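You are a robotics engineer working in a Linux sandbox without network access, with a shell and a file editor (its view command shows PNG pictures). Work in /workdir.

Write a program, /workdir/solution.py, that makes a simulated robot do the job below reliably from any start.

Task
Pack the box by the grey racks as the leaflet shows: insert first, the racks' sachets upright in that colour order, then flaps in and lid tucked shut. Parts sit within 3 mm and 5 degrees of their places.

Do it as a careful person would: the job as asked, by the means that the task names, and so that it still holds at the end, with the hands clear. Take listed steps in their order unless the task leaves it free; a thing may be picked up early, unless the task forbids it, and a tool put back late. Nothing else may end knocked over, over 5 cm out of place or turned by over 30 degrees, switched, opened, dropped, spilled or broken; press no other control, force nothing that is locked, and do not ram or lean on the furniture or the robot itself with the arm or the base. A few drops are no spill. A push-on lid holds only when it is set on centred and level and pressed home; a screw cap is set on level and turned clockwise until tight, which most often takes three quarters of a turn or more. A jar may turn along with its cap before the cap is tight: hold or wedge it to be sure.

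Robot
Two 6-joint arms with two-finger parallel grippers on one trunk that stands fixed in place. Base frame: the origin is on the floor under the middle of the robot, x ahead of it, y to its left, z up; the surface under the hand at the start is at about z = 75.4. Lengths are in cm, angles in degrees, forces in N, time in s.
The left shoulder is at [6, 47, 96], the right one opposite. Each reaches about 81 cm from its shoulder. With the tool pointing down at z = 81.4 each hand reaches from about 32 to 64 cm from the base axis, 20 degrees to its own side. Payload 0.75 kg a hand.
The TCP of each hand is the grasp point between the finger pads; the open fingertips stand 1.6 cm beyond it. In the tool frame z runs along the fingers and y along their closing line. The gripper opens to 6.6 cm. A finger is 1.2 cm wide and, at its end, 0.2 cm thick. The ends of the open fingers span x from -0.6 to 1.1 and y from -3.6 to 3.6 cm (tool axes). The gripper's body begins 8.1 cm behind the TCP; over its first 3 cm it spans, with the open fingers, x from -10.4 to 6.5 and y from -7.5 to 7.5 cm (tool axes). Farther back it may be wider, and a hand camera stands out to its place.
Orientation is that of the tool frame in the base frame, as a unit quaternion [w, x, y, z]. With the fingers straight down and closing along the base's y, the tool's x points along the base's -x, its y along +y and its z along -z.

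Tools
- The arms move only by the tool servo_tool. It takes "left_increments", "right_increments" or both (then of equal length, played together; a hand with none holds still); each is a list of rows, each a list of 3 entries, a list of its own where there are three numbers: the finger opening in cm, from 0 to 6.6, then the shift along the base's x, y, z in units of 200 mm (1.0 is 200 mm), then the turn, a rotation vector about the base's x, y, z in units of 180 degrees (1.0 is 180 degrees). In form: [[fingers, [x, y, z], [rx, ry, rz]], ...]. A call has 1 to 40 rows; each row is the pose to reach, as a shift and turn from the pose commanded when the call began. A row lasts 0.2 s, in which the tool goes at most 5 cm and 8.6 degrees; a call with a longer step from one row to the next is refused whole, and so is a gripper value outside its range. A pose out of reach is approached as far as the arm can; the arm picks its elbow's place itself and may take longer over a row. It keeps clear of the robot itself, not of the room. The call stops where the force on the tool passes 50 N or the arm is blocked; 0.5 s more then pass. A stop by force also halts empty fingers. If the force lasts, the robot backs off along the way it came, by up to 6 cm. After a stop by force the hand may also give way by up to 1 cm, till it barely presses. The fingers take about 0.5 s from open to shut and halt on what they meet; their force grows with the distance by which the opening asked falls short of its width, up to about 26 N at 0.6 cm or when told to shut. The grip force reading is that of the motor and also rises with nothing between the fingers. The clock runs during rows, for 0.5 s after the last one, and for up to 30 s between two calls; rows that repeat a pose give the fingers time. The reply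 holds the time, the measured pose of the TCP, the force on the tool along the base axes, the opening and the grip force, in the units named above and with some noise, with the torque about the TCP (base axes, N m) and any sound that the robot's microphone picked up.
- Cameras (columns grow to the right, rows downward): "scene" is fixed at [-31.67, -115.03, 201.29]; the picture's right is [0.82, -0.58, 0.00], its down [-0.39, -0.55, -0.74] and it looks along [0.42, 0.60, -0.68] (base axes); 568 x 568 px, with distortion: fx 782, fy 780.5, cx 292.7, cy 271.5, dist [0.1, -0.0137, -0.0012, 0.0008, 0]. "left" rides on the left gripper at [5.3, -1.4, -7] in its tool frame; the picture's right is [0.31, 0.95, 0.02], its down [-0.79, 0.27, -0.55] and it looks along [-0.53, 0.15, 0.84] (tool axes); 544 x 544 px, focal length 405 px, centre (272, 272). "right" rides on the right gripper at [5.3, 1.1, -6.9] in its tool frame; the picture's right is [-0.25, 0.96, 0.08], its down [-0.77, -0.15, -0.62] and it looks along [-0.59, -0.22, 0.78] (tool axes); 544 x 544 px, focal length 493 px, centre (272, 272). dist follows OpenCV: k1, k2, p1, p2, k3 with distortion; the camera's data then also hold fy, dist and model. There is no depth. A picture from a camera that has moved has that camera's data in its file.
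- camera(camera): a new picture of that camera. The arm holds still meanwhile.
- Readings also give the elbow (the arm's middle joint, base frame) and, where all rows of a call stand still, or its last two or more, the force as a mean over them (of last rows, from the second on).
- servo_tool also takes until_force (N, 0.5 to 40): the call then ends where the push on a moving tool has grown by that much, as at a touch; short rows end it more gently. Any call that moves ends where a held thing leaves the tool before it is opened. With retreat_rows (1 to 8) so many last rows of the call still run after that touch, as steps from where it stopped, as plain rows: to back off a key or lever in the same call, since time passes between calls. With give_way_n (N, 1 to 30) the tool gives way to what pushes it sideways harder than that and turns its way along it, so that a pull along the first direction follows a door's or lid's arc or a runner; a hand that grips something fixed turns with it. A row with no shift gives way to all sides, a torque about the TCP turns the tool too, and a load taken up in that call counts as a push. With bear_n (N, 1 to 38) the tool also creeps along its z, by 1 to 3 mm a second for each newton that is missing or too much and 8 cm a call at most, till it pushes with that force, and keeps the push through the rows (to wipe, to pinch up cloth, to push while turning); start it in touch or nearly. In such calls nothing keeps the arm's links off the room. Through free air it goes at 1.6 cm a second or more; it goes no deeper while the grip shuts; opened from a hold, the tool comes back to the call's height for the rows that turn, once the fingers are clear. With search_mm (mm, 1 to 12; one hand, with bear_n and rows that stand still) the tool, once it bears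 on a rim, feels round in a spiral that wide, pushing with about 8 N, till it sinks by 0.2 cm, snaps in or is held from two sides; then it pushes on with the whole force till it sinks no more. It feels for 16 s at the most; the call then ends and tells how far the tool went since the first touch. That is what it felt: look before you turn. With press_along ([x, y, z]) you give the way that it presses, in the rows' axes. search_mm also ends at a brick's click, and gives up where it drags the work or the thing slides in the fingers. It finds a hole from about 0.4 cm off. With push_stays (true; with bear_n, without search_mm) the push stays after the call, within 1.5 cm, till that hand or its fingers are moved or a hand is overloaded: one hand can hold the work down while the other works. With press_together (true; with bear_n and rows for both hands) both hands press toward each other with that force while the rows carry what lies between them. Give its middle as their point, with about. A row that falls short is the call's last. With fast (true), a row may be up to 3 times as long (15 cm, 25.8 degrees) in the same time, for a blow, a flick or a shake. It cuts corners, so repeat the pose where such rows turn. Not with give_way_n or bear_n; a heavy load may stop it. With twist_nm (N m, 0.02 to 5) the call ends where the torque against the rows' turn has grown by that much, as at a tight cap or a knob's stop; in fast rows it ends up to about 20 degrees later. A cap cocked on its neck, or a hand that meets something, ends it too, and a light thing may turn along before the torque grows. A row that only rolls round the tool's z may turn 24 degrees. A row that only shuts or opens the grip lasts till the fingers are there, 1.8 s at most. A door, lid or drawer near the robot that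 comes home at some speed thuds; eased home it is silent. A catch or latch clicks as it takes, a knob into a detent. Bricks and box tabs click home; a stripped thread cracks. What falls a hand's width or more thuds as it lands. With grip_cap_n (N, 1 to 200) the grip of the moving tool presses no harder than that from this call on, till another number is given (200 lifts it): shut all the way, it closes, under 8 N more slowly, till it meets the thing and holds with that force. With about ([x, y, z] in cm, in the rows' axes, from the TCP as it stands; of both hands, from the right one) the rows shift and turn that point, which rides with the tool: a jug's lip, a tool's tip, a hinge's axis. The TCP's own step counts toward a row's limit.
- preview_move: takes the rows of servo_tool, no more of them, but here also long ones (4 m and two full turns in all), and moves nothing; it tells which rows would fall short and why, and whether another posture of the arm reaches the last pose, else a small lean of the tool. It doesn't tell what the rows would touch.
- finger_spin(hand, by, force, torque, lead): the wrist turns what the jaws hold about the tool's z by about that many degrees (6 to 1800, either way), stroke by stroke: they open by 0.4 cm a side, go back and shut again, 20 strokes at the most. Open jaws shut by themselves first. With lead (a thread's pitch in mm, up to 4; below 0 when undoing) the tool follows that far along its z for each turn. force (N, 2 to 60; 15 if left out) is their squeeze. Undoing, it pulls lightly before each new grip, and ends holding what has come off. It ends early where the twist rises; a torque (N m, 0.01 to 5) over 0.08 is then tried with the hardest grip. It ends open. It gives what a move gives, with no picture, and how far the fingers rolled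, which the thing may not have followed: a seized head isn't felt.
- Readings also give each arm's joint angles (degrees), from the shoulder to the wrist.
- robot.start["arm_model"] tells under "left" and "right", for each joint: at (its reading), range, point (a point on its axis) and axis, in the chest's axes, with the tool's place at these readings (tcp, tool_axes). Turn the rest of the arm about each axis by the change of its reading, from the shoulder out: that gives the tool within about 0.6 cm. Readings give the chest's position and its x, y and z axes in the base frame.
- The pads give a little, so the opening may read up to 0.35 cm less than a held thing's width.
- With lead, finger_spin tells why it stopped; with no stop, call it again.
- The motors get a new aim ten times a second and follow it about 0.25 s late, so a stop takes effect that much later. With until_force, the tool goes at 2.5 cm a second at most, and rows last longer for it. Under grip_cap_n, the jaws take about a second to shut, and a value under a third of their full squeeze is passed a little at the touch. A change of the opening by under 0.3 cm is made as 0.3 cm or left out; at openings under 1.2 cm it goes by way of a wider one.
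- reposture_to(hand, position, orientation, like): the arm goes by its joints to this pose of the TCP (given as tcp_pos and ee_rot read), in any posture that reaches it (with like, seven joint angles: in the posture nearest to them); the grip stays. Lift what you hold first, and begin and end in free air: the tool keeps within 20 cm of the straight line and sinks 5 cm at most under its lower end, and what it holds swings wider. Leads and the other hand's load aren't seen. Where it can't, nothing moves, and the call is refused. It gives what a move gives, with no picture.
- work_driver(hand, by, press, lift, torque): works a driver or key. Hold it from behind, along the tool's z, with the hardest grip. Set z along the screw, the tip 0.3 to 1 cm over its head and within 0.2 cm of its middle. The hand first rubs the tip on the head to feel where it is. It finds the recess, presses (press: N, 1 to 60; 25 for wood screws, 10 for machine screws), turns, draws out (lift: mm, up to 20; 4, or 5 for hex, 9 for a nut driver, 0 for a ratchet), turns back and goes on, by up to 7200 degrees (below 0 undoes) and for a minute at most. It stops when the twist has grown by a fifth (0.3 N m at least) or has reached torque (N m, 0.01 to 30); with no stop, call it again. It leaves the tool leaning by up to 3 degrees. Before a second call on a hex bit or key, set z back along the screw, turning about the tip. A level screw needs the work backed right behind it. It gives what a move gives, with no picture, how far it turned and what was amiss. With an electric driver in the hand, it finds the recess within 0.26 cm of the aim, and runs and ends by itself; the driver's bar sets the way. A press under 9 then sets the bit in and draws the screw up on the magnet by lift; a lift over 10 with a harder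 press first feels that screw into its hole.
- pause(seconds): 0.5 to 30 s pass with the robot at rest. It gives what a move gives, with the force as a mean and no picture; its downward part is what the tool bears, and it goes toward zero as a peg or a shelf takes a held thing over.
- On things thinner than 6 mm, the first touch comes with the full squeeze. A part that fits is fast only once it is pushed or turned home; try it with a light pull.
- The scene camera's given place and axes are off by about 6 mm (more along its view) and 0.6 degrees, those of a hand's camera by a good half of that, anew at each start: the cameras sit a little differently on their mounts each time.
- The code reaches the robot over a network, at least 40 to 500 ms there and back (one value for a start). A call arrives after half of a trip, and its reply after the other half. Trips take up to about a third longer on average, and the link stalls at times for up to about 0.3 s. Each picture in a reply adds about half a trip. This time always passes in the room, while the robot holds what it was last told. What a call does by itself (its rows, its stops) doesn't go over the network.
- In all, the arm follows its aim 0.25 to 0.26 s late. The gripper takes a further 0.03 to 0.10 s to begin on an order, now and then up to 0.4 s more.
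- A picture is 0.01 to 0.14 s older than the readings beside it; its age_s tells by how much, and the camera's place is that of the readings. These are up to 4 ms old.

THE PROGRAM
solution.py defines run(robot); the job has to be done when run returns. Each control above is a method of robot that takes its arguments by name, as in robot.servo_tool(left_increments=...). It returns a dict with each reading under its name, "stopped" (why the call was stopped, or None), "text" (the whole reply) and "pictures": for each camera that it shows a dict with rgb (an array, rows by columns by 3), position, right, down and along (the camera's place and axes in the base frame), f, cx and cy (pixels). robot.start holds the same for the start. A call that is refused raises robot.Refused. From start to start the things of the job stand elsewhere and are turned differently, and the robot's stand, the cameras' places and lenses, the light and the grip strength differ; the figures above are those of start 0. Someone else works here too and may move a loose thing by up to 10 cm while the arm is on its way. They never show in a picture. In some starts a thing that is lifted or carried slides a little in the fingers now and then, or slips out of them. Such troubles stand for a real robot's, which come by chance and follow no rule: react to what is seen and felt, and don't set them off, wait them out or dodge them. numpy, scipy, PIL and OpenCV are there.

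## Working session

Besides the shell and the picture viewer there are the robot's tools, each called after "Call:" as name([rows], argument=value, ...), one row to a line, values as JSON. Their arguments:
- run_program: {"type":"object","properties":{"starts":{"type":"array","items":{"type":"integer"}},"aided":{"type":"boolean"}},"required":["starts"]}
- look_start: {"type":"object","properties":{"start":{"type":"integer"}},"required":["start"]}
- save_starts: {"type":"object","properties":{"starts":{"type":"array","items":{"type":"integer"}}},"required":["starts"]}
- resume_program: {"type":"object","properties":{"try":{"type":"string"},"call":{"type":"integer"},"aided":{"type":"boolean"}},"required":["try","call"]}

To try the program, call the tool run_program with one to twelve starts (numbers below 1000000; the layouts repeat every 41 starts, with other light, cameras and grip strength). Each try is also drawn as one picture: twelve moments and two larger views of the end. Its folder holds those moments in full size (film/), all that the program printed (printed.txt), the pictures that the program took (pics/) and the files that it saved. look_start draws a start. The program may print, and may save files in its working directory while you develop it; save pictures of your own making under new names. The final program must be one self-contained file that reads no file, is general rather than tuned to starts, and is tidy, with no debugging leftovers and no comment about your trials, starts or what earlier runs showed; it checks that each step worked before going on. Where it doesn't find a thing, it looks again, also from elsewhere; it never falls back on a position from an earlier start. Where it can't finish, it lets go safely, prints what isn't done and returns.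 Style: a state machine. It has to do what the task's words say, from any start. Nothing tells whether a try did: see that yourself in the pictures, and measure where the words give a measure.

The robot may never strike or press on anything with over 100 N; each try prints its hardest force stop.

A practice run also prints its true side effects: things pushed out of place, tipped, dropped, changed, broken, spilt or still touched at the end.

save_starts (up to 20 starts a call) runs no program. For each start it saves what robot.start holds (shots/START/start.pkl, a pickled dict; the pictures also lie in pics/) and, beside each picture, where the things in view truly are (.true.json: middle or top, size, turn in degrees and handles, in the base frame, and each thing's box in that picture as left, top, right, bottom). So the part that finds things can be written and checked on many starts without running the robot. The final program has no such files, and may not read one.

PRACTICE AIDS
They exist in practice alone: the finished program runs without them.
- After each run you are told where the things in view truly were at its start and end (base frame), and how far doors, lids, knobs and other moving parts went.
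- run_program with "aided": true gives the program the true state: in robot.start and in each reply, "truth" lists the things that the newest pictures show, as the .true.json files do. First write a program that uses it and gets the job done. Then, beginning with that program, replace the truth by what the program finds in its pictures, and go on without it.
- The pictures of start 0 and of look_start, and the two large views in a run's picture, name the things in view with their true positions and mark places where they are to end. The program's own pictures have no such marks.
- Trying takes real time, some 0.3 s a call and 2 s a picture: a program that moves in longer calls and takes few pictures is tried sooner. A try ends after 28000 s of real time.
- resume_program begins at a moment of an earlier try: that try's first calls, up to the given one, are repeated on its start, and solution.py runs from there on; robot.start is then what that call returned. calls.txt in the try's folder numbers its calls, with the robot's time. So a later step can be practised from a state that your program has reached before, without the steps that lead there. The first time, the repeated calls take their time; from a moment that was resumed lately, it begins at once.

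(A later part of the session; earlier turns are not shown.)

```bash
cd /workdir && ls && ls runs | tail -8 && wc -l src/*.py dev/*.py && cat src/10_geom.py src/20_shapes.py
```

```text
dev
out
pics
runs
shots
solution.py
src
start0
016_start25
017_start25
018_start25
019_start25
020_start25
021_start25
022_start25
023_start25
    91 src/10_geom.py
   152 src/20_shapes.py
   280 src/30_vision.py
   295 src/40_arms.py
   146 src/50_plan.py
   252 src/60_scene.py
   269 src/70_job.py
    98 dev/an1.py
    92 dev/an2.py
    48 dev/boxfit.py
    12 dev/build.py
     7 dev/fing.py
    35 dev/kin0.py
    36 dev/lib.py
    14 dev/mont.py
    18 dev/ov.py
    25 dev/plantest.py
    42 dev/probe_lib.py
    69 dev/rec.py
    16 dev/show.py
    11 dev/truth.py
   103 dev/vis0.py
    30 dev/x1.py
    46 dev/x2.py
    31 dev/x3.py
    33 dev/x4.py
    27 dev/x5.py
    23 dev/x6.py
    68 dev/x7.py
    15 dev/xl.py
  2384 total
import itertools
from dataclasses import dataclass
from functools import cached_property

import cv2
import numpy as np
from scipy.optimize import linear_sum_assignment
from scipy.spatial.transform import Rotation

HANDS = ("left", "right")
SIDE = {"left": 1, "right": -1}
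OTHER = {"left": "right", "right": "left"}


# ---------------------------------------------------------------- geometry
# A pose is a 4 x 4 matrix. Lengths are in cm and angles in degrees.

def pose(turn=(0, 0, 0), at=(0, 0, 0)):
    """The pose with this rotation vector and this origin."""
    T = np.eye(4)
    T[:3, :3] = cv2.Rodrigues(np.radians(np.asarray(turn, float)))[0]
    T[:3, 3] = at
    return T


def shift(x=0.0, y=0.0, z=0.0):
    return pose(at=(x, y, z))


def rot_x(angle):
    return pose((angle, 0, 0))


def rot_y(angle):
    return pose((0, angle, 0))


def rot_z(angle):
    return pose((0, 0, angle))


def inv(T):
    return np.linalg.inv(T)


def apply(T, points):
    return np.asarray(points, float) @ T[:3, :3].T + T[:3, 3]


def turn_of(T):
    return Rotation.from_matrix(T[:3, :3]).as_rotvec(degrees=True)


def yaw_of(T):
    """The heading of a pose, taken from its y axis so that pitch doesn't matter."""
    return np.degrees(np.arctan2(-T[0, 1], T[1, 1]))


def wrap(angle, period=360):
    return (angle + period / 2) % period - period / 2


def norm(v):
    return np.linalg.norm(v, axis=-1)


def unit(v):
    return v / (norm(v)[..., None] + 1e-12)


def moved(T, by=(0, 0, 0), turn=(0, 0, 0)):
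    """T shifted along the base axes and turned about its own origin."""
    out = pose(turn) @ T
    out[:3, 3] = T[:3, 3] + by
    return out


def gap(A, B):
    """The shift and the turn (base axes) that lead from A to B."""
    return B[:3, 3] - A[:3, 3], turn_of(B @ inv(A))


def pointing(yaw=0.0, pitch=0.0):
    """Fingers down, swung forward by pitch and then turned to the left by yaw."""
    return rot_z(yaw) @ rot_y(180 - pitch)


def read_pose(reply, hand):
    w, x, y, z = reply[hand + "_ee_rot"]
    return pose(Rotation.from_quat([x, y, z, w]).as_rotvec(degrees=True), reply[hand + "_tcp_pos"])


# ---------------------------------------------------------------- the things' shapes
# Sizes are nominal: the common scale of box, insert, racks and sachets is measured.
# Box axes: origin in the middle of its foot, x toward the lid's hinge, y to the left.

BOX_X, BOX_Y, BOX_Z = 5.2, 6.98, 6.6
LID_HINGE = np.array([5.21, 0.0, 6.75])
LID_LENGTH, TUCK_LENGTH, FLAP_LENGTH = 10.17, 1.93, 2.5
LID_OPEN, TUCK_OPEN, FLAP_OPEN = 115.0, 37.0, 118.0
RIB_PITCH, RIB_X, RIB_TOP = 1.268, 2.2, 2.7
INSERT_X, INSERT_Y = 4.88, 6.69
SACHET_X, SACHET_HEIGHT = 4.62, 5.9
RACK_FLOOR, RACK_PITCH, SEAT_FLOOR = 0.82, 3.09, 0.2
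HUES = {"red": 1, "orange": 23, "yellow": 48, "green": 105, "purple": -78}
LEAFLET_Y, LEAFLET_TOP, LEAFLET_LEAN = 21.2, 30.6, 15.0
LEAFLET_CELL, LEAFLET_ROWS = 10.3, (27.5, 18.5, 9.55)


class Shape:
    """Straight edges to look for, and the parallelograms that may hide them."""

    def __init__(self, edges, faces=(), step=0.4):
        edges = np.asarray(edges, float)
        span = edges[:, 1] - edges[:, 0]
        counts = np.maximum(1, np.rint(norm(span) / step)).astype(int)
        self.edge = np.repeat(np.arange(len(edges)), counts)
        part = np.concatenate([(np.arange(n) + 0.5) / n for n in counts])
        self.points = edges[self.edge, 0] + part[:, None] * span[self.edge]
        self.along = unit(span)[self.edge]
        faces = np.asarray(faces, float).reshape(-1, 3, 3)
        u, v = faces[:, 1] - faces[:, 0], faces[:, 2] - faces[:, 0]
        self.corners = faces[:, 0]
        self.to_face = np.linalg.inv(np.stack([u, v, unit(np.cross(u, v))], 2))

    def hides(self, points, eye):
        a = np.einsum("fij,nfj->nfi", self.to_face, points[:, None] - self.corners)
        b = np.einsum("fij,fj->fi", self.to_face, eye - self.corners)
        beyond = (a[..., 2] * b[:, 2] < 0) & (np.abs(a[..., 2]) > 0.07)
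        hit = a[..., :2] + a[..., 2:] / (a[..., 2:] - b[:, 2:] + 1e-12) * (b[:, :2] - a[..., :2])
        return (beyond & ((hit > 0) & (hit < 1)).all(-1)).any(1)


def both_sides(items):
    items = np.asarray(items, float)
    return list(items) + list(items * [1, -1, 1])


def lid_pose(angle):
    """Axes of the lid in the box: origin on the hinge, the lid lying along -x."""
    return pose((0, angle, 0), LID_HINGE)


def tuck_pose(angle, bend):
    """Axes of the tuck flap in the box: origin on its crease, the flap lying along -x."""
    return lid_pose(angle) @ pose((0, -bend, 0), (-LID_LENGTH, 0, 0))


def flap_parts(side, angle):
    y = side * (BOX_Y - FLAP_LENGTH * np.cos(np.radians(angle)))
    z = BOX_Z + FLAP_LENGTH * np.sin(np.radians(angle))
    a, b, c, d = [-4.32, side * BOX_Y, 6.55], [-3.85, y, z], [4.52, y, z], [4.92, side * BOX_Y, 6.55]
    return [[a, b], [b, c], [c, d]], [[a, d, [a[0], y, z]]]


def lid_parts(angle, bend):
    hinge = LID_HINGE + [0, 6.88, 0]
    crease, tip, far = apply(tuck_pose(angle, bend), [[0, 6.9, 0], [-TUCK_LENGTH, 5.8, 0], [-TUCK_LENGTH, 6.9, 0]])
    flip = np.array([1, -1, 1])
    return (both_sides([[hinge, crease]]) + [[crease, crease * flip], [tip, tip * flip]],
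            [[hinge, hinge * flip, crease], [crease, crease * flip, far]])


BOX_WALLS = [np.multiply(wall, [BOX_X * side, BOX_Y * side, BOX_Z]) for side in (1, -1)
             for wall in ([[1, -1, 0], [1, 1, 0], [1, -1, 1]], [[-1, 1, 0], [1, 1, 0], [-1, 1, 1]])]


def box_shape(empty=False, lid=(LID_OPEN, TUCK_OPEN), flaps=(FLAP_OPEN, FLAP_OPEN)):
    """The box; a lid or flaps given as None are left out."""
    x, y, z = BOX_X, BOX_Y, BOX_Z
    edges = [[[-5.12, -y, z], [-5.12, y, z]], [[x, -y, 6.7], [x, y, 6.7]], [[-x, -y, 0], [-x, y, 0]]]
    edges += both_sides([[[-x, y, 6.55], [x, y, 6.55]], [[-x, y, 0], [-5.12, y, z]], [[x, y, 0], [x, y, z]],
                         [[-x, y + 0.08, 0.05], [x, y + 0.08, 0.05]]])
    faces = list(BOX_WALLS)
    if empty:
        edges += [[[x, -y, 0.1], [x, y, 0.1]]] + both_sides([[[-x, y - 0.08, 0.15], [x, y - 0.08, 0.15]]])
    parts = [flap_parts(side, angle) for side, angle in zip((1, -1), flaps or ())]
    for more_edges, more_faces in parts + ([lid_parts(*lid)] if lid else []):
        edges += more_edges
        faces += more_faces
    return Shape(edges, faces)


def insert_shape(in_box=False):
    edges, faces = [], []
    for y, s in itertools.product(RIB_PITCH * np.arange(-5, 6), (1, -1)):
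        top, flank, x = y + s * 0.11, y + s * 0.275, RIB_X
        edges += [[[-x, top, RIB_TOP], [x, top, RIB_TOP]], [[-x, flank, 2.39], [x, flank, 2.39]]]
        edges += [[[end, flank, 0.3], [end, flank, 2.39]] for end in (x, -x)]
        faces += [[[-x - 0.02, flank, 0], [x + 0.02, flank, 0], [-x - 0.02, flank, 2.39]],
                  [[-x, flank, 2.39], [x, flank, 2.39], [-x, top, RIB_TOP]]]
    for x in (INSERT_X, -INSERT_X):
        edges += [[[x, -INSERT_Y, 0.05], [x, INSERT_Y, 0.05]]]
        edges += both_sides([[[x, INSERT_Y, 0.05], [np.sign(x) * RIB_X, INSERT_Y, 0.05]]])
    return Shape(edges, faces + (BOX_WALLS if in_box else []), 0.5)


def on_leaflet(points):
    """Points on the leaflet's face, given as (to the left, up), in the axes of its foot."""
    return apply(rot_y(LEAFLET_LEAN), np.insert(np.asarray(points, float), 0, 0, axis=-1))


def leaflet_shape():
    edges = [[[left, 0.8], [left, LEAFLET_ROWS[0]]] for left in LEAFLET_CELL * np.arange(-1, 2)]
    edges += [[[left, 0], [left, LEAFLET_TOP]] for left in (LEAFLET_Y, -LEAFLET_Y)]
    edges += [[[20.5, up], [-20.5, up]] for up in (0, LEAFLET_TOP) + LEAFLET_ROWS]
    return Shape(on_leaflet(edges), step=0.8)


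def rack_seat(slot):
    """A sachet's pose in its rack. A sachet's origin is the middle of its top edge."""
    return shift(0, (2 - slot) * RACK_PITCH, RACK_FLOOR + SACHET_HEIGHT)


def box_seat(slot):
    return shift(0, (4.5 - slot) * RIB_PITCH, SEAT_FLOOR + SACHET_HEIGHT)


def finger_shape(opening):
    """The fingers' outline in tool axes, running so that the finger is always on the same side."""
    edges = np.array([[[1.203, 1.189, -0.6], [0.757, 0.231, 1.6]],
                      [[0.757, 0, 1.6], [-0.211, 0, 1.6]],
                      [[-0.211, 0, 1.6], [-1.502, 0.357, -2.0]]]) + [0, opening / 2, 0]
    return Shape(list(edges) + list(edges[:, ::-1] * [1, -1, 1]), step=0.15)


# Two convex pieces of a finger, from its gripping face outward (tool axes).
FINGER_PIECES = (
    [[0.76, 0, 1.6], [0.76, 0.23, 1.6], [-0.21, 0, 1.6], [1.85, 0.1, -3.7], [1.85, 2.55, -3.7], [-2.1, 0.5, -3.7]],
    [[1.9, 0.2, -3.4], [1.9, 3.2, -3.4], [-2.1, 0.5, -3.7], [2.4, 0.4, -6.5], [2.4, 3.6, -6.5], [-3.3, 0.85, -7.0]],
)

EMPTY_BOX = box_shape(empty=True)
OPEN_BOX = box_shape()
BOX_BODY = box_shape(lid=None, flaps=None)
INSERT = insert_shape()
RIBS = insert_shape(in_box=True)

LEAFLET = leaflet_shape()

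# Where the repeating edges of insert and leaflet would go on, had they been counted wrongly.
PAST_INSERT = Shape(both_sides([[[-RIB_X, y, RIB_TOP], [RIB_X, y, RIB_TOP]] for y in 6 * RIB_PITCH + np.array([-0.1, 0.2])]))
PAST_LEAFLET = Shape(both_sides(on_leaflet([[[23, up], [30, up]] for up in (0,) + LEAFLET_ROWS])), step=1.5)
```

```bash
cd /workdir && cat src/30_vision.py
```

```text
# ---------------------------------------------------------------- pictures

class Picture:
    """A hand camera's picture, with the joint readings at which it was taken."""

    def __init__(self, raw, hand, joints):
        self.hand, self.joints = hand, joints
        self.rgb = cv2.GaussianBlur(np.asarray(raw["rgb"], np.float32), (0, 0), 0.8)
        self.log = np.log(self.rgb + 60)
        self.focal = raw["f"]
        self.centre = np.array([raw["cx"], raw["cy"]]) - 0.5
        self.free = np.ones(self.rgb.shape[:2], np.uint8)

    def project(self, points):
        """Pixels of points that are given in the camera's axes."""
        return self.centre + self.focal * points[..., :2] / np.maximum(points[..., 2:], 0.3)

    def cover(self, points, margin=6):
        """Ignore what lies behind the convex body with these corners."""
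        hull = cv2.convexHull(np.rint(self.project(points)).astype(np.int32))
        cv2.fillConvexPoly(self.free, hull, 0)
        cv2.polylines(self.free, [hull], True, 0, 2 * margin)

    def at(self, image, uv):
        rows, columns = self.free.shape
        return image[np.rint(uv[..., 1]).astype(int).clip(0, rows - 1),
                     np.rint(uv[..., 0]).astype(int).clip(0, columns - 1)]

    def shows(self, uv):
        within = (uv > 3).all(-1) & (uv < np.array(self.free.shape[::-1]) - 4).all(-1)
        return within & (self.at(self.free, uv) > 0)

    def outline(self, shape, T):
        """Which of a shape's edge points are in view, their pixels and their normals."""
        points = apply(T, shape.points)
        uv = self.project(points)
        seen = self.shows(uv) & (points[:, 2] > 1)
        seen[seen] = ~shape.hides(shape.points[seen], inv(T)[:3, 3])
        tangent = unit(self.project(apply(T, (shape.points + 0.01 * shape.along)[seen])) - uv[seen])
        return seen, uv[seen], tangent[:, ::-1] * [1, -1]

    def edges_near(self, uv, normal, reach, length, darker=False):
        """Offsets and weights of the edges that cross each normal within reach."""
        steps = np.arange(-reach - 2.0, reach + 3)
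        line = uv[:, None] + normal[:, None] * steps[:, None]
        profile = 0
        for aside in np.linspace(-length, length, 5):
            grid = (line + aside * (normal[:, ::-1] * [-1, 1])[:, None]).astype(np.float32)
            profile = profile + cv2.remap(self.log, grid, None, cv2.INTER_LINEAR, borderMode=cv2.BORDER_REPLICATE) / 5
        change = profile[:, 2:] - profile[:, :-2]
        strength = norm(change) / np.sqrt(3)
        if darker:
            strength *= change.sum(-1) < 0
        before, here, after = strength[:, :-2], strength[:, 1:-1], strength[:, 2:]
        peak = (here > before) & (here >= after) & self.shows(line[:, 2:-2])
        offset = steps[2:-2] + peak * 0.5 * (before - after) / np.minimum(before - 2 * here + after, -1e-6)
        return offset, peak * here ** 3 / (here ** 3 + 0.025 ** 3) * (1 + 4 * np.minimum(here, 0.25))

    @cached_property
    def lines(self):
        """For each of eight directions, how clearly an edge that runs that way passes near each pixel."""
        dx, dy = (cv2.Sobel(self.log, -1, *order, scale=0.25) for order in ((1, 0), (0, 1)))
        maps = []
        for angle in np.arange(8) * np.pi / 8:
            c, s = float(np.cos(angle)), float(np.sin(angle))
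            end = np.rint([5 * c, 5 * s]).astype(int)
            kernel = cv2.line(np.zeros((11, 11), np.float32), (5 - end).tolist(), (5 + end).tolist(), 1)
            across = norm(cv2.filter2D(c * dy - s * dx, -1, kernel / kernel.sum()))
            along = cv2.filter2D(norm(c * dx + s * dy), -1, kernel / kernel.sum())
            clear = np.maximum(across - 1.5 * along, 0) * self.free
            near = cv2.dilate(clear / (clear + 0.03), cv2.getStructuringElement(cv2.MORPH_ELLIPSE, (9, 9)))
            maps.append(cv2.GaussianBlur(near, (0, 0), 3))
        return np.stack(maps, -1)

    @cached_property
    def white(self):
        """The colour of the picture's lighter half."""
        pixels = self.rgb[self.free > 0][::7]
        return np.median(pixels[pixels.sum(1) >= np.median(pixels.sum(1))], axis=0)

    @cached_property
    def hsv(self):
        return cv2.cvtColor(self.rgb / self.white, cv2.COLOR_RGB2HSV)

    @cached_property
    def vivid(self):
        _, saturation, value = cv2.split(self.hsv)
        return ramp(saturation, 0.15, 0.45) * ramp(saturation * value, 0.05, 0.15) * self.free

    @cached_property
    def dark(self):
        return ramp(self.hsv[..., 2], 0.6, 0.4) * (1 - self.vivid) * self.free

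    def tint(self, hue):
        return self.vivid * ramp(np.abs(wrap(self.hsv[..., 0] - hue)), *hue_tolerance(hue))


def ramp(x, zero, one):
    return np.clip((x - zero) / (one - zero), 0, 1)


def hue_tolerance(hue):
    """Red, orange and yellow lie close together; green and purple have room."""
    return (22, 9) if abs(wrap(hue - 25)) < 50 else (45, 22)


@dataclass
class Fit:
    pose: np.ndarray      # of the shape, in the camera's axes
    change: np.ndarray    # shift and turn from the expected pose, in the shape's axes
    cov: np.ndarray
    support: float        # the share of the visible outline that lies on edges
    count: int            # the number of visible outline points


def nudged(T, change):
    return T @ pose(change[3:], change[:3])


def difference(A, B):
    """The change that nudges A into B."""
    step = inv(A) @ B
    return np.r_[step[:3, 3], turn_of(step)]


def fit_shape(picture, shape, expected, cov, widths=(8, 5, 3, 2, 1.2), start=None, darker=False):
    """Pull a shape's outline onto the picture's edges, narrowing the catch width (pixels) in steps."""
    change = np.zeros(6) if start is None else difference(expected, start)
    prior = np.linalg.inv(cov)
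    for width in widths:
        seen, uv, normal = picture.outline(shape, nudged(expected, change))
        if len(uv) < 12:
            return Fit(expected, np.zeros(6), cov, 0.0, len(uv))
        offset, weight = picture.edges_near(uv, normal, int(3 * width + 2), min(3 + width, 8), darker)
        slopes = [picture.project(apply(nudged(expected, change + d), shape.points[seen])) - uv
                  for d in 1e-3 * np.eye(6)]
        J = (np.array(slopes) * normal).sum(-1).T / 1e-3
        step = np.zeros(6)
        for _ in range(8):
            pull = weight * np.exp(-0.5 * ((offset - (J @ step)[:, None]) / width) ** 2)
            total = pull.sum(1) + 1e-9
            trust = total / (total + 0.15)
            weighted = J.T * trust / (2 * width) ** 2
            info = weighted @ J + prior
            step = np.linalg.solve(info, weighted @ ((pull * offset).sum(1) / total) - prior @ change)
        change = change + step
    return Fit(nudged(expected, change), change, np.linalg.inv(info), trust.mean(), len(uv))


def spread(*sigmas):
    return np.diag(np.square(np.array(sigmas, float)))


def camera_on_hand(picture, given, opening):
    """The camera's true pose in tool axes, from where the fingers show in its picture, or None."""
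    shape = finger_shape(opening)
    seen, _, normal = picture.outline(shape, inv(given))
    offsets = np.array(list(itertools.product(np.arange(-1.35, 1.4, 0.15), repeat=3)))
    uv = picture.project(apply(inv(given), shape.points[seen] + offsets[:, None]))
    grey = picture.log.mean(2)
    contrast = picture.at(grey, uv - 5 * normal) - picture.at(grey, uv + 5 * normal)
    start = inv(given) @ shift(*offsets[contrast.clip(-0.3, 0.3).mean(1).argmax()])
    about_camera = np.array([difference(inv(given), inv(moved(given, d[:3], d[3:]))) for d in 0.01 * np.eye(6)]).T
    cov = about_camera @ spread(30, 30, 38, 22, 22, 22) @ about_camera.T
    fit = fit_shape(picture, shape, inv(given), cov, (5, 3, 2, 1, 1), start, darker=True)
    return inv(fit.pose) if fit.support > 0.7 else None



def scan(score, T, spans, step, turn_step):
    """Score all poses on a grid round T. Gives their changes from T and their scores, the best first."""
    ticks = [np.linspace(-span, span, 2 * int(np.ceil(span / size)) + 1)
             for span, size in zip(spans, [step] * 3 + [turn_step] * 3)]
    shifts, turns = (np.array(list(itertools.product(*part))) for part in (ticks[:3], ticks[3:]))
    offsets = (shifts @ T[:3, :3].T)[:, None]
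    scores = np.array([score(T @ pose(turn), offsets) for turn in turns])
    turn, place = np.unravel_index(np.argsort(-scores, axis=None)[:3000], scores.shape)
    return np.hstack([shifts[place], turns[turn]]), scores[turn, place]


def line_score(picture, shape, unseen):
    """A score for scan: how well a shape's edges lie on the picture's lines."""
    def score(T, offsets):
        chosen = np.flatnonzero(~shape.hides(shape.points, inv(T)[:3, 3]))
        chosen = chosen[::1 + len(chosen) // 90]
        points = apply(T, shape.points[chosen]) + offsets
        uv = picture.project(points)
        run = picture.project(points + 0.1 * shape.along[chosen] @ T[:3, :3].T) - uv
        direction = np.rint(np.arctan2(run[..., 1], run[..., 0]) * 8 / np.pi).astype(int) % 8
        found = np.take_along_axis(picture.at(picture.lines, uv), direction[..., None], -1)[..., 0]
        return np.where(picture.shows(uv), found, unseen).mean(1)
    return score


def search_shape(picture, shape, T, spans, past=None, tries=12):
    """The best fit of a shape anywhere within the spans round T, and how good it is."""
    there = line_score(picture, shape, 0.25)
    beyond = line_score(picture, past, 0.3) if past else lambda T, offsets: np.zeros(len(offsets))
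    changes, _ = scan(lambda *where: there(*where) - 0.3 * beyond(*where), T, spans, 0.8, 6)
    found = []
    while len(changes) and len(found) < tries:
        fit = fit_shape(picture, shape, nudged(T, changes[0]), spread(1, 1, 1.2, 3, 3, 4), (6, 4, 3, 2, 1.2))
        in_view = fit.count / np.sum(~shape.hides(shape.points, inv(fit.pose)[:3, 3]))
        found.append((fit.support - 0.25 * (1 - in_view) - 0.15 * beyond(fit.pose, np.zeros((1, 1, 3)))[0], fit))
        apart = changes - changes[0]
        changes = changes[(norm(apart[:, :3]) > 0.9 + 0.15 * len(found)) | (np.abs(wrap(apart[:, 5])) > 15)]
    quality, fit = max(found, key=lambda item: item[0])
    return fit, quality


def patch_score(picture, probes):
    """A score for scan: the weighted means of images at sets of points."""
    def score(T, offsets):
        total = 0
        for image, points, weight in probes:
            uv = picture.project(apply(T, points) + offsets)
            total = total + weight * (picture.at(image, uv) * picture.shows(uv)).mean(1)
        return total
    return score


def lattice(xs, ys, zs):
    return np.array(list(itertools.product(*map(np.atleast_1d, (xs, ys, zs)))), float)


def search_rack(picture, T, spans):
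    """A full rack: five coloured sachets between dark blocks, on a light table."""
    tops = lattice(np.linspace(-3, 3, 4), RACK_PITCH * np.arange(-2, 3), 6.4)
    body = np.vstack([lattice([-2, 0, 2], RACK_PITCH * np.arange(-1.5, 2), 2.9), lattice(-3.3, np.arange(-7, 8, 2), 0.5)])
    around = np.vstack([lattice(-5.2, np.arange(-7, 8, 2), 0), lattice([-3, 0, 3], [-9.3, 9.3], 0),
                        lattice(8, RACK_PITCH * np.arange(-1.5, 2), 0)])
    score = patch_score(picture, [(cv2.dilate(picture.vivid, np.ones((5, 5))), tops, 0.4), (picture.dark, body, 0.3),
                                  (ramp(picture.hsv[..., 2], 0.4, 0.6) * (1 - picture.vivid), around, 0.3)])
    changes, scores = scan(score, T, spans, 0.6, 5)
    return nudged(T, changes[0]), scores[0]


def search_sachet(picture, hue, T, spans, depth=3.2):
    """A sachet's pose near T and how clear it is, from its coloured border down to this depth."""
    sides = [(lattice(np.linspace(-4.4, 4.4, 23), 0, 0), (1, 0, 0), (0, 0, 1))]
    sides += [(lattice(end * SACHET_X, 0, -np.arange(0.3, depth, 0.3)), (0, 0, 1), (end, 0, 0)) for end in (1, -1)]
    if depth >= SACHET_HEIGHT:
        sides.append((lattice(np.linspace(-4.4, 4.4, 23), 0, -SACHET_HEIGHT), (1, 0, 0), (0, 0, -1)))
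    tint, spans = picture.tint(hue), np.array(spans, float)
    for step, turn_step, margin in ((0.3, 4, 0.3), (0.08, 1, 0.14)):
        inner, outer = [], []
        for points, along, out in sides:
            across = unit(np.cross(along, points - inv(T)[:3, 3]))
            across *= np.sign(across @ out)[:, None]
            inner.append(points - margin * np.array(out))
            outer.append(points + margin * (np.array(out) + across * (1 - across @ out)[:, None]))
        image = cv2.GaussianBlur(tint, (0, 0), 0.3 * margin * picture.focal / norm(T[:3, 3]))
        score = patch_score(picture, [(image, np.vstack(inner), 1), (image, np.vstack(outer), -0.8)])
        changes, scores = scan(score, T, spans, step, turn_step)
        T, spans = nudged(T, changes[0]), np.minimum(spans, [0.32] * 3 + [3] * 3)
    return T, scores[0]


def hue_at(picture, points):
    """The mean hue of the coloured ones among these points (camera axes), and how coloured they are."""
    uv = picture.project(points)
    hue, saturation, value = picture.at(picture.hsv, uv).T
    mean = np.mean(picture.shows(uv) * saturation ** 3 * np.minimum(value, 0.5) * np.exp(1j * np.radians(hue)))
    return np.degrees(np.angle(mean)), abs(mean)


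def name_colours(hues, each):
    """Share the colours out among these hues, so many of each."""
    names = list(HUES) * each
    cost = np.square(wrap(np.array(hues)[:, None] - [HUES[name] for name in names]))
    return [names[i] for i in linear_sum_assignment(cost)[1]]


def icon_hue(picture, points):
    """The hue of a small coloured mark that lies among these points (camera axes) on a pale ground."""
    pixels = picture.at(picture.rgb, picture.project(points)) / picture.white
    chroma = np.log(pixels + 0.1) - np.log(pixels + 0.1).mean(1, keepdims=True)
    mark = pixels[np.argsort(norm(chroma - np.median(chroma, axis=0)))[-len(points) // 25:]].mean(0)
    return cv2.cvtColor(mark[None, None], cv2.COLOR_RGB2HSV)[0, 0, 0]
```

```bash
cd /workdir && cat src/40_arms.py src/50_plan.py
```

```text
# ---------------------------------------------------------------- the robot

class Trouble(Exception):
    """A step did not work."""


class Arm:
    """One arm's kinematics, its readings and the play that friction gives its joints."""

    JOINTS = [0, 1, 3, 4, 5, 6]

    def __init__(self, start, hand):
        model = start["arm_model"][hand]
        chest = pose(Rotation.from_matrix(np.transpose(start["chest axes"])).as_rotvec(degrees=True),
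                     start["chest position"])
        self.hand = hand
        self.home = np.array(model["at"])[self.JOINTS]
        self.range = np.array(model["range"])[self.JOINTS]
        self.points = apply(chest, model["point"])[self.JOINTS]
        self.axes = unit(np.array(model["axis"])[self.JOINTS] @ chest[:3, :3].T)
        self.tool = chest @ pose(Rotation.from_matrix(np.transpose(model["tool_axes"])).as_rotvec(degrees=True),
                                 model["tcp"])
        self.shoulder, elbow, wrist = self.points[[1, 2, 4]]
        self.span = norm(elbow - self.shoulder) + norm(wrist - elbow)
        self.wrist = apply(inv(self.tool), wrist)
        self.lead = np.zeros(6)
        self.opening = float(np.clip(start[hand + "_gripper_width"], 0, 6.6))
        self.mount = None
        self.read(start)

    def read(self, reply):
        """Take the joint angles from a reply, sharpened by the finer reading of the tool's pose."""
        joints = np.array(reply[self.hand + "_joint angles"])[self.JOINTS]
        T, J = self.forward(joints, slopes=True)
        weights = np.array([50, 50, 50, 8, 8, 8])
        A = np.vstack([J * weights[:, None], 20 * np.eye(6)])
        b = np.r_[np.concatenate(gap(T, read_pose(reply, self.hand))) * weights, np.zeros(6)]
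        self.joints = joints + np.linalg.lstsq(A, b, rcond=None)[0]
        self.width = reply[self.hand + "_gripper_width"]
        self.reading = read_pose(reply, self.hand)

    def forward(self, joints, slopes=False):
        T, axes, points = np.eye(4), [], []
        for axis, point, angle in zip(self.axes, self.points, joints - self.home):
            axes.append(T[:3, :3] @ axis)
            points.append(apply(T, point))
            link = pose(axis * angle)
            link[:3, 3] = point - link[:3, :3] @ point
            T = T @ link
        T = T @ self.tool
        if not slopes:
            return T
        return T, np.hstack([np.radians(np.cross(axes, T[:3, 3] - points)), axes]).T

    def inverse(self, goal, joints):
        """The joint angles near the given ones that reach the goal, or None."""
        weights = np.array([1, 1, 1, 0.3, 0.3, 0.3])
        for _ in range(40):
            T, J = self.forward(joints, slopes=True)
            error, J = np.concatenate(gap(T, goal)) * weights, J * weights[:, None]
            if norm(error) < 0.003:
                return joints
            step = np.linalg.solve(J.T @ J + 1e-5 * np.eye(6), J.T @ error)
            joints = np.clip(joints + step * min(1, 15 / np.abs(step).max()), self.range[:, 0] + 3, self.range[:, 1] - 3)
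        return None

    def slack_in_reach(self, T):
        """How much farther the wrist could be from the shoulder."""
        return self.span - norm(apply(T, self.wrist) - self.shoulder)

    def play(self, T):
        """How far each joint's aim must lead before it moves; the shoulder's grows with its load."""
        out = norm((apply(T, self.wrist) - self.shoulder)[:2])
        return np.array([0.07, max(0.4, 0.0235 * out), 0.42, 0.3, 0.22, 0.05])

    def aims(self, path):
        """Aims that lead each joint through the path of joint angles in spite of its play."""
        at, lead, aims = self.joints, self.lead, []
        for joints in path:
            step = joints - at
            goes = (np.abs(step) > 0.08) | (step * lead > 1e-4)
            lead = np.where(goes, np.sign(step) * self.play(self.forward(joints)), lead)
            if not aims and np.abs(lead - self.lead).max() > 0.5:
                aims.append(at + lead)
            at = np.where(goes, joints, at)
            aims.append(at + lead)
        return aims, lead


class World:
    """A Kalman filter over the arms' errors, the table's height, the scale and the things' places."""

    WOBBLE = np.array([0.07, 0.07, 0.05, 0.2, 0.2, 0.2])
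    THINGS = ("box", "insert")

    def __init__(self, arms):
        self.arms = arms
        priors = {"table": ([75.2], [1.0]), "scale": ([1.0], [0.025])}
        for hand in HANDS:
            priors[hand, "joints"] = np.zeros(6), [0.6, 1.0, 1.2, 1.5, 2.5, 3.5]
            priors[hand, "base"] = np.zeros(3), [0.3, 0.3, 0.3]
            priors[hand, "wobble"] = np.zeros(6), self.WOBBLE
        for name in self.THINGS:
            priors[name] = np.zeros(3), [1, 1, 1]
        ends = np.cumsum([len(mean) for mean, _ in priors.values()])
        self.part = {key: slice(end - len(priors[key][0]), end) for key, end in zip(priors, ends)}
        self.x = np.concatenate([mean for mean, _ in priors.values()])
        self.P = spread(*np.concatenate([sigma for _, sigma in priors.values()]))

    @property
    def scale(self):
        return self.x[self.part["scale"]][0]

    @property
    def table(self):
        return self.x[self.part["table"]][0]

    def thing(self, name, x=None):
        x = self.x if x is None else x
        px, py, yaw = x[self.part[name]]
        return pose((0, 0, yaw), (px, py, x[self.part["table"]][0]))

    def hand(self, hand, joints=None, x=None):
        """The true pose of a hand's tool."""
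        x, arm = self.x if x is None else x, self.arms[hand]
        T = arm.forward((arm.joints if joints is None else joints) + x[self.part[hand, "joints"]])
        wobble = x[self.part[hand, "wobble"]]
        return moved(T, x[self.part[hand, "base"]] + wobble[:3], wobble[3:])

    def joints_for(self, hand, T, near):
        """The joint readings at which a hand is truly at T, or None."""
        offsets, base, wobble = (self.x[self.part[hand, key]] for key in ("joints", "base", "wobble"))
        joints = self.arms[hand].inverse(moved(T, -base - wobble[:3], -wobble[3:]), near + offsets)
        return None if joints is None else joints - offsets

    def camera(self, picture, x=None):
        return self.hand(picture.hand, picture.joints, x) @ self.arms[picture.hand].mount

    def view(self, picture, T, x=None):
        """The pose T in a picture's camera axes, in nominal lengths."""
        x = self.x if x is None else x
        seen = inv(self.camera(picture, x)) @ T
        seen[:3, 3] /= x[self.part["scale"]][0]
        return seen

    def unview(self, picture, seen):
        T = seen.copy()
        T[:3, 3] *= self.scale
        return self.camera(picture) @ T

    def fade(self, key, keep, sigmas):
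        part = self.part[key]
        self.P[part, :] *= keep
        self.P[:, part] *= keep
        self.P[part, part] += spread(*sigmas)

    def hand_went(self, hand, distance):
        keep = np.exp(-distance / 25)
        self.x[self.part[hand, "wobble"]] *= keep
        self.fade((hand, "wobble"), keep, self.WOBBLE * np.sqrt(1 - keep ** 2))

    def put(self, name, T, doubt):
        """Take a thing to be about at T, whatever was known of it."""
        self.x[self.part[name]] = T[0, 3], T[1, 3], yaw_of(T)
        self.fade(name, 0, (doubt, doubt, 5 * doubt))

    def loosen(self, name, doubt):
        self.fade(name, 1, (doubt, doubt, 5 * doubt))

    def expect(self, name, picture):
        """A thing's expected pose in a picture, its slopes by the state and its covariance."""
        expected = self.view(picture, self.thing(name))
        A = np.zeros((6, len(self.x)))
        for key in ("table", "scale", name, *((picture.hand, k) for k in ("joints", "base", "wobble"))):
            for i in range(len(self.x))[self.part[key]]:
                x = self.x.copy()
                x[i] += 1e-3
                A[:, i] = difference(expected, self.view(picture, self.thing(name, x), x)) / 1e-3
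        return expected, A, A @ self.P @ A.T + spread(0.03, 0.03, 0.04, 0.2, 0.2, 0.1)

    def measure(self, name, picture, shape, least=0.6, widths=(8, 5, 3, 2, 1.2), start=None):
        """Fit a thing in a picture and learn from it if the fit is good. Gives the fit, or None."""
        expected, A, cov = self.expect(name, picture)
        fit = fit_shape(picture, shape, expected, cov, widths, start)
        if fit.support < least or fit.change @ np.linalg.solve(cov, fit.change) > 60:
            return None
        gain = self.P @ A.T @ np.linalg.inv(cov)
        self.x += gain @ fit.change
        self.P -= gain @ (cov - fit.cov) @ gain.T
        self.P = (self.P + self.P.T) / 2
        return fit


class Rig:
    """Moves the hands to true poses and takes their pictures."""

    def __init__(self, robot):
        self.robot = robot
        self.arms = {hand: Arm(robot.start, hand) for hand in HANDS}
        self.world = World(self.arms)

    def look(self, hand):
        arm = self.arms[hand]
        raw = self.robot.camera(camera=hand)["pictures"][hand]
        picture = Picture(raw, hand, arm.joints)
        if arm.mount is None:
            axes = Rotation.from_matrix(np.column_stack([raw["right"], raw["down"], raw["along"]]))
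            given = inv(arm.reading) @ pose(axes.as_rotvec(degrees=True), raw["position"])
            arm.mount = camera_on_hand(picture, given, arm.width)
            if arm.mount is None:
                raise Trouble(f"the {hand} camera doesn't show its fingers")
        for piece in FINGER_PIECES:
            for corners in both_sides([np.add(piece, [0, arm.width / 2, 0])]):
                picture.cover(apply(inv(arm.mount), corners))
        return picture

    def path(self, hand, poses, speed):
        """Joint angles, one set a row, along straight lines through the poses; None if out of reach."""
        here, joints, path = self.world.hand(hand), self.arms[hand].joints, []
        for goal in poses:
            by, turn = gap(here, goal)
            rows = int(np.ceil(max(norm(by) / (0.2 * speed), norm(turn) / min(7.0, 0.6 * speed + 1), 1e-6)))
            for part in np.arange(1, rows + 1) / rows:
                joints = self.world.joints_for(hand, moved(here, part * by, part * turn), joints)
                if joints is None:
                    return None
                path.append(joints)
            here = goal
        return path

    def go(self, hand, *poses, **how):
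        return self.go_both({hand: poses}, **how)

    def go_both(self, routes, speed=16.0, opening=None, rest=1, touching=False, **options):
        """Take each hand through its poses. Gives the reason if the robot stopped early."""
        aimed, leads, before = {}, {}, {}
        for hand, poses in routes.items():
            arm, path = self.arms[hand], self.path(hand, poses, speed)
            if path is None:
                raise Trouble(f"a place is out of the {hand} hand's reach")
            aims, leads[hand] = arm.aims(path)
            aimed[hand] = self.within_row_limits(arm, [arm.joints + arm.lead] + aims)
            before[hand] = arm.joints
            arm.opening = arm.opening if opening is None else float(opening)
        length = max(len(aims) for aims in aimed.values()) + rest
        stopped = None
        for first in range(0, length - 1, 40):
            rows = {}
            for hand, aims in aimed.items():
                arm = self.arms[hand]
                base, *goals = [arm.forward(aims[min(i, len(aims) - 1)]) for i in range(first, min(first + 41, length))]
                rows[hand + "_increments"] = [[arm.opening, (by / 20).tolist(), (turn / 180).tolist()]
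                                              for by, turn in (gap(base, goal) for goal in goals)]
            reply = self.robot.servo_tool(**rows, **options)
            for arm in self.arms.values():
                arm.read(reply)
            stopped = reply["stopped"]
            if stopped:
                break
        for hand, aims in aimed.items():
            arm = self.arms[hand]
            behind, play = aims[-1] - arm.joints, arm.play(arm.reading)
            went = np.abs(arm.joints - before[hand])
            if stopped:
                arm.lead = np.zeros(6)
            elif touching:
                arm.lead = behind
            else:
                slid = (went > 0.15) & (behind * leads[hand] > 0) | (np.ptp(aims, axis=0) > 2 * play + 1)
                arm.lead = np.where(slid, leads[hand], behind).clip(-play, play)
            self.world.hand_went(hand, went.max())
        return stopped

    @staticmethod
    def within_row_limits(arm, aims):
        out = aims[:1]
        for a, b in zip(aims, aims[1:]):
            by, turn = gap(arm.forward(a), arm.forward(b))
            out += list(np.linspace(a, b, int(max(norm(by) / 4.6, norm(turn) / 8.0)) + 2)[1:])
        return out

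    def settle(self, hand, goal, within=0.08, height=0.15):
        """Correct a hand until it stands at the goal. Gives what is left of the way."""
        for tries_left in (3, 2, 1, 0):
            by, turn = gap(self.world.hand(hand), goal)
            if not tries_left or norm(by[:2]) < within and abs(by[2]) < height and norm(turn) < 10 * within:
                return by
            self.go(hand, goal, speed=5, rest=0)

    def grip(self, hand, opening, **options):
        """Work the fingers with the arm at rest. Gives the opening that they reach."""
        self.go(hand, opening=opening, rest=3, touching=True, **options)
        return self.arms[hand].width



# ---------------------------------------------------------------- keeping clear
# What moves is a set of balls (x, y, z, radius); what stands is a list of rounded blocks.

FINGER_BALLS = np.array([[0.27, 0.2, 1.2, 0.5], [0.1, 0.5, 0, 0.9], [0, 0.9, -1.8, 1.5], [0, 1.5, -4.5, 2.2]])
BODY_BALLS = np.array([[0, 5.5, -9.5, 2.4], [0, -5.5, -9.5, 2.4], [0, 2, -9.3, 2.8], [0, -2, -9.3, 2.8],
                       [5.8, 0, -8.2, 2.9], [0, 0, -13.5, 4], [0, 0, -19, 4.5], [-5, 0, -12, 2.8], [-8.2, 0, -10.8, 3.1]])
PITCHES = (20, 25, 30, 35, 40, 45, 50)
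SACHET_BITE, RIB_BITE = 1.25, 0.9
SACHET_HOVER, SACHET_CARRY = 7.2, 10.3


def block(T, low, high, radius=0.0):
    return inv(T @ shift(*np.add(low, high) / 2)), np.subtract(high, low) / 2, radius


def placed(T, balls):
    return np.column_stack([apply(T, balls[:, :3]), balls[:, 3]])


def balls_at(points, radius=0.0):
    return np.insert(points, 3, radius, axis=1)


def hand_balls(opening):
    fingers = FINGER_BALLS + [0, opening / 2, 0, 0]
    return np.vstack([BODY_BALLS, fingers, fingers * [1, -1, 1, 1]])


def clearance(balls, blocks):
    """The least distance from the balls to the blocks; leading axes of balls stand for separate cases."""
    least = np.full(balls.shape[:-2], np.inf)
    for to_block, half, radius in blocks:
        out = np.abs(apply(to_block, balls[..., :3])) - half
        distance = norm(np.maximum(out, 0)) + np.minimum(out.max(-1), 0) - radius
        least = np.minimum(least, (distance - balls[..., 3]).min(-1))
    return least


def lack(value, wanted):
    return np.maximum(wanted - value, 0) ** 2


def scaled(T, scale):
    return moved(T, (scale - 1) * T[:3, 3])


def tips_at(T, yaw, pitch, depth=0.0):
    """The tool pose that puts the middle of the fingertips this far below T's origin."""
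    return T @ shift(z=-depth) @ pointing(yaw, pitch) @ shift(-0.27, 0, -1.6)


def between(A, B, step=1.5):
    by, turn = gap(A, B)
    count = int(max(norm(by) / step, norm(turn) / (5 * step))) + 1
    return [moved(A, part * by, part * turn) for part in np.arange(1, count + 1) / count]


def along(poses, step=1.5):
    return [T for A, B in zip(poses, poses[1:]) for T in between(A, B, step)]


def lid_block(box, scale, angle=LID_OPEN):
    return block(box @ scaled(lid_pose(angle), scale), scale * np.array([-11.8, -7, -0.8]), scale * np.array([0, 7, 0.1]))


def box_balls(scale):
    rim = np.vstack([lattice([-BOX_X, BOX_X], np.linspace(-7, 7, 7), 2), lattice(np.linspace(-4, 4.5, 5), [-7, 7], 2),
                     lattice(np.linspace(-4, 4.5, 5), [-8.2, 8.2], 8.7)])
    lid = apply(lid_pose(LID_OPEN), lattice([-4, -7, -10.2], np.linspace(-7, 7, 5), 0))
    return balls_at(scale * np.vstack([rim, lid]))


def wall_grip(box, scale, hand):
    """The tool pose that pinches the box's front wall."""
    return tips_at(box @ shift(-5.15 * scale, SIDE[hand], BOX_Z * scale), -90 * SIDE[hand], 20, 2.0)


class Planner:
    """Chooses where the box should stand, how it gets there and how steeply each part is held."""

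    def __init__(self, arms, scale, leaflet, standing, front):
        self.arms, self.scale, self.leaflet, self.front = arms, scale, leaflet, front
        self.standing = standing + [leaflet]

    def strain(self, hand, poses, blocks):
        """How badly these tool poses lack reach or room."""
        reach = min(self.arms[hand].slack_in_reach(T) for T in poses)
        room = clearance(np.vstack([placed(T, BODY_BALLS) for T in poses]), blocks)
        return 3 * lack(reach, 2.5) + 100 * lack(reach, 0.8) + 2 * lack(room, 2.0)

    def pitch_for(self, hand, source, target, box):
        """The best pitch for taking a part from source to target, and its cost."""
        blocks = [self.leaflet, lid_block(box, self.scale)]
        costs = [self.strain(hand, [tips_at(T, 0, pitch, depth) for T in (source, target) for depth in (1, -9)], blocks)
                 + ((pitch - 20) / 18) ** 2 for pitch in PITCHES]
        return PITCHES[np.argmin(costs)], min(costs)

    def slide(self, box, goal):
        """The hand and the poses by which the box is best slid to the goal, and the cost."""
        by, turn = gap(box, goal)
        outline, options = box_balls(self.scale), []
        wanted = min(1.5, clearance(placed(box, outline), self.standing))
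        for x, y, part in itertools.product((0.5, 0, 1), (0.5, 0, 1), (0.5, 0, 1)):
            route = [box, moved(box, by * [x, y, 0], part * turn), goal]
            way = along(route, 2)
            room = clearance(np.array([placed(T, outline) for T in way]), self.standing).min()
            options.append((3 * lack(room, wanted) + 0.02 * len(way), route, way))
            if room >= wanted:
                break
        cost, route, way = min(options, key=lambda option: option[0])
        strain, _, hand = min((self.strain(hand, [wall_grip(T, self.scale, hand) for T in [box @ shift(z=5)] + way],
                                           [self.leaflet]), -SIDE[hand] * box[1, 3], hand) for hand in HANDS)
        return hand, route[1:], cost + strain

    def work_cost(self, box, moves):
        """How awkward the job is with the box here; moves lists (hand, source, target in the box)."""
        costs = [self.pitch_for(hand, source, box @ target, box)[1] for hand, source, target in moves]
        closing = [tips_at(box @ shift(9, 5, 14), -75, 35), tips_at(box @ shift(-2, 0, 7), -90, 20)]
        return max(costs, default=0) + 0.1 * sum(costs) + 0.3 * self.strain("left", closing, [self.leaflet])

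    def standing_cost(self, outlines):
        return (2 * lack(clearance(outlines, self.standing), 1.8) + 0.2 * lack(clearance(outlines, [self.leaflet]), 4)
                + 0.5 * lack(outlines[..., 0].min(-1), self.front))

    def place_for(self, box, moves):
        """The hand and the route that bring the box to a good place, or None if it may stay."""
        spots, rough = lattice(np.arange(28, 58), np.arange(-16, 25), box[2, 3]), []
        for yaw in range(-60, 76, 5):
            cost = self.standing_cost(placed(rot_z(yaw), box_balls(self.scale)) + balls_at(spots)[:, None])
            cost += (yaw / 35) ** 2 + 0.03 * norm(spots - box[:3, 3])
            slacks = [self.arms[hand].span - norm(spots - self.arms[hand].shoulder + apply(
                tips_at(rot_z(yaw) @ target, 0, 35, -9), self.arms[hand].wrist)) for hand, _, target in moves]
            guess = cost + 0.4 * lack(np.min(slacks, axis=0), 4.5)
            rough += [(guess[i], cost[i], pose((0, 0, yaw), spots[i])) for i in np.argsort(guess)[[0, 1, 3, 6, 10, 16, 25]]]
        least = self.standing_cost(placed(box, box_balls(self.scale))) + (yaw_of(box) / 35) ** 2
        least, best = least + self.work_cost(box, moves) - 1.0, None
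        for _, cost, goal in sorted(rough, key=lambda item: item[0])[:70]:
            if cost < least:
                cost += self.work_cost(goal, moves)
            if cost < least:
                hand, route, more = self.slide(box, goal)
                if cost + more < least:
                    least, best = cost + more, (hand, route)
        return best
```

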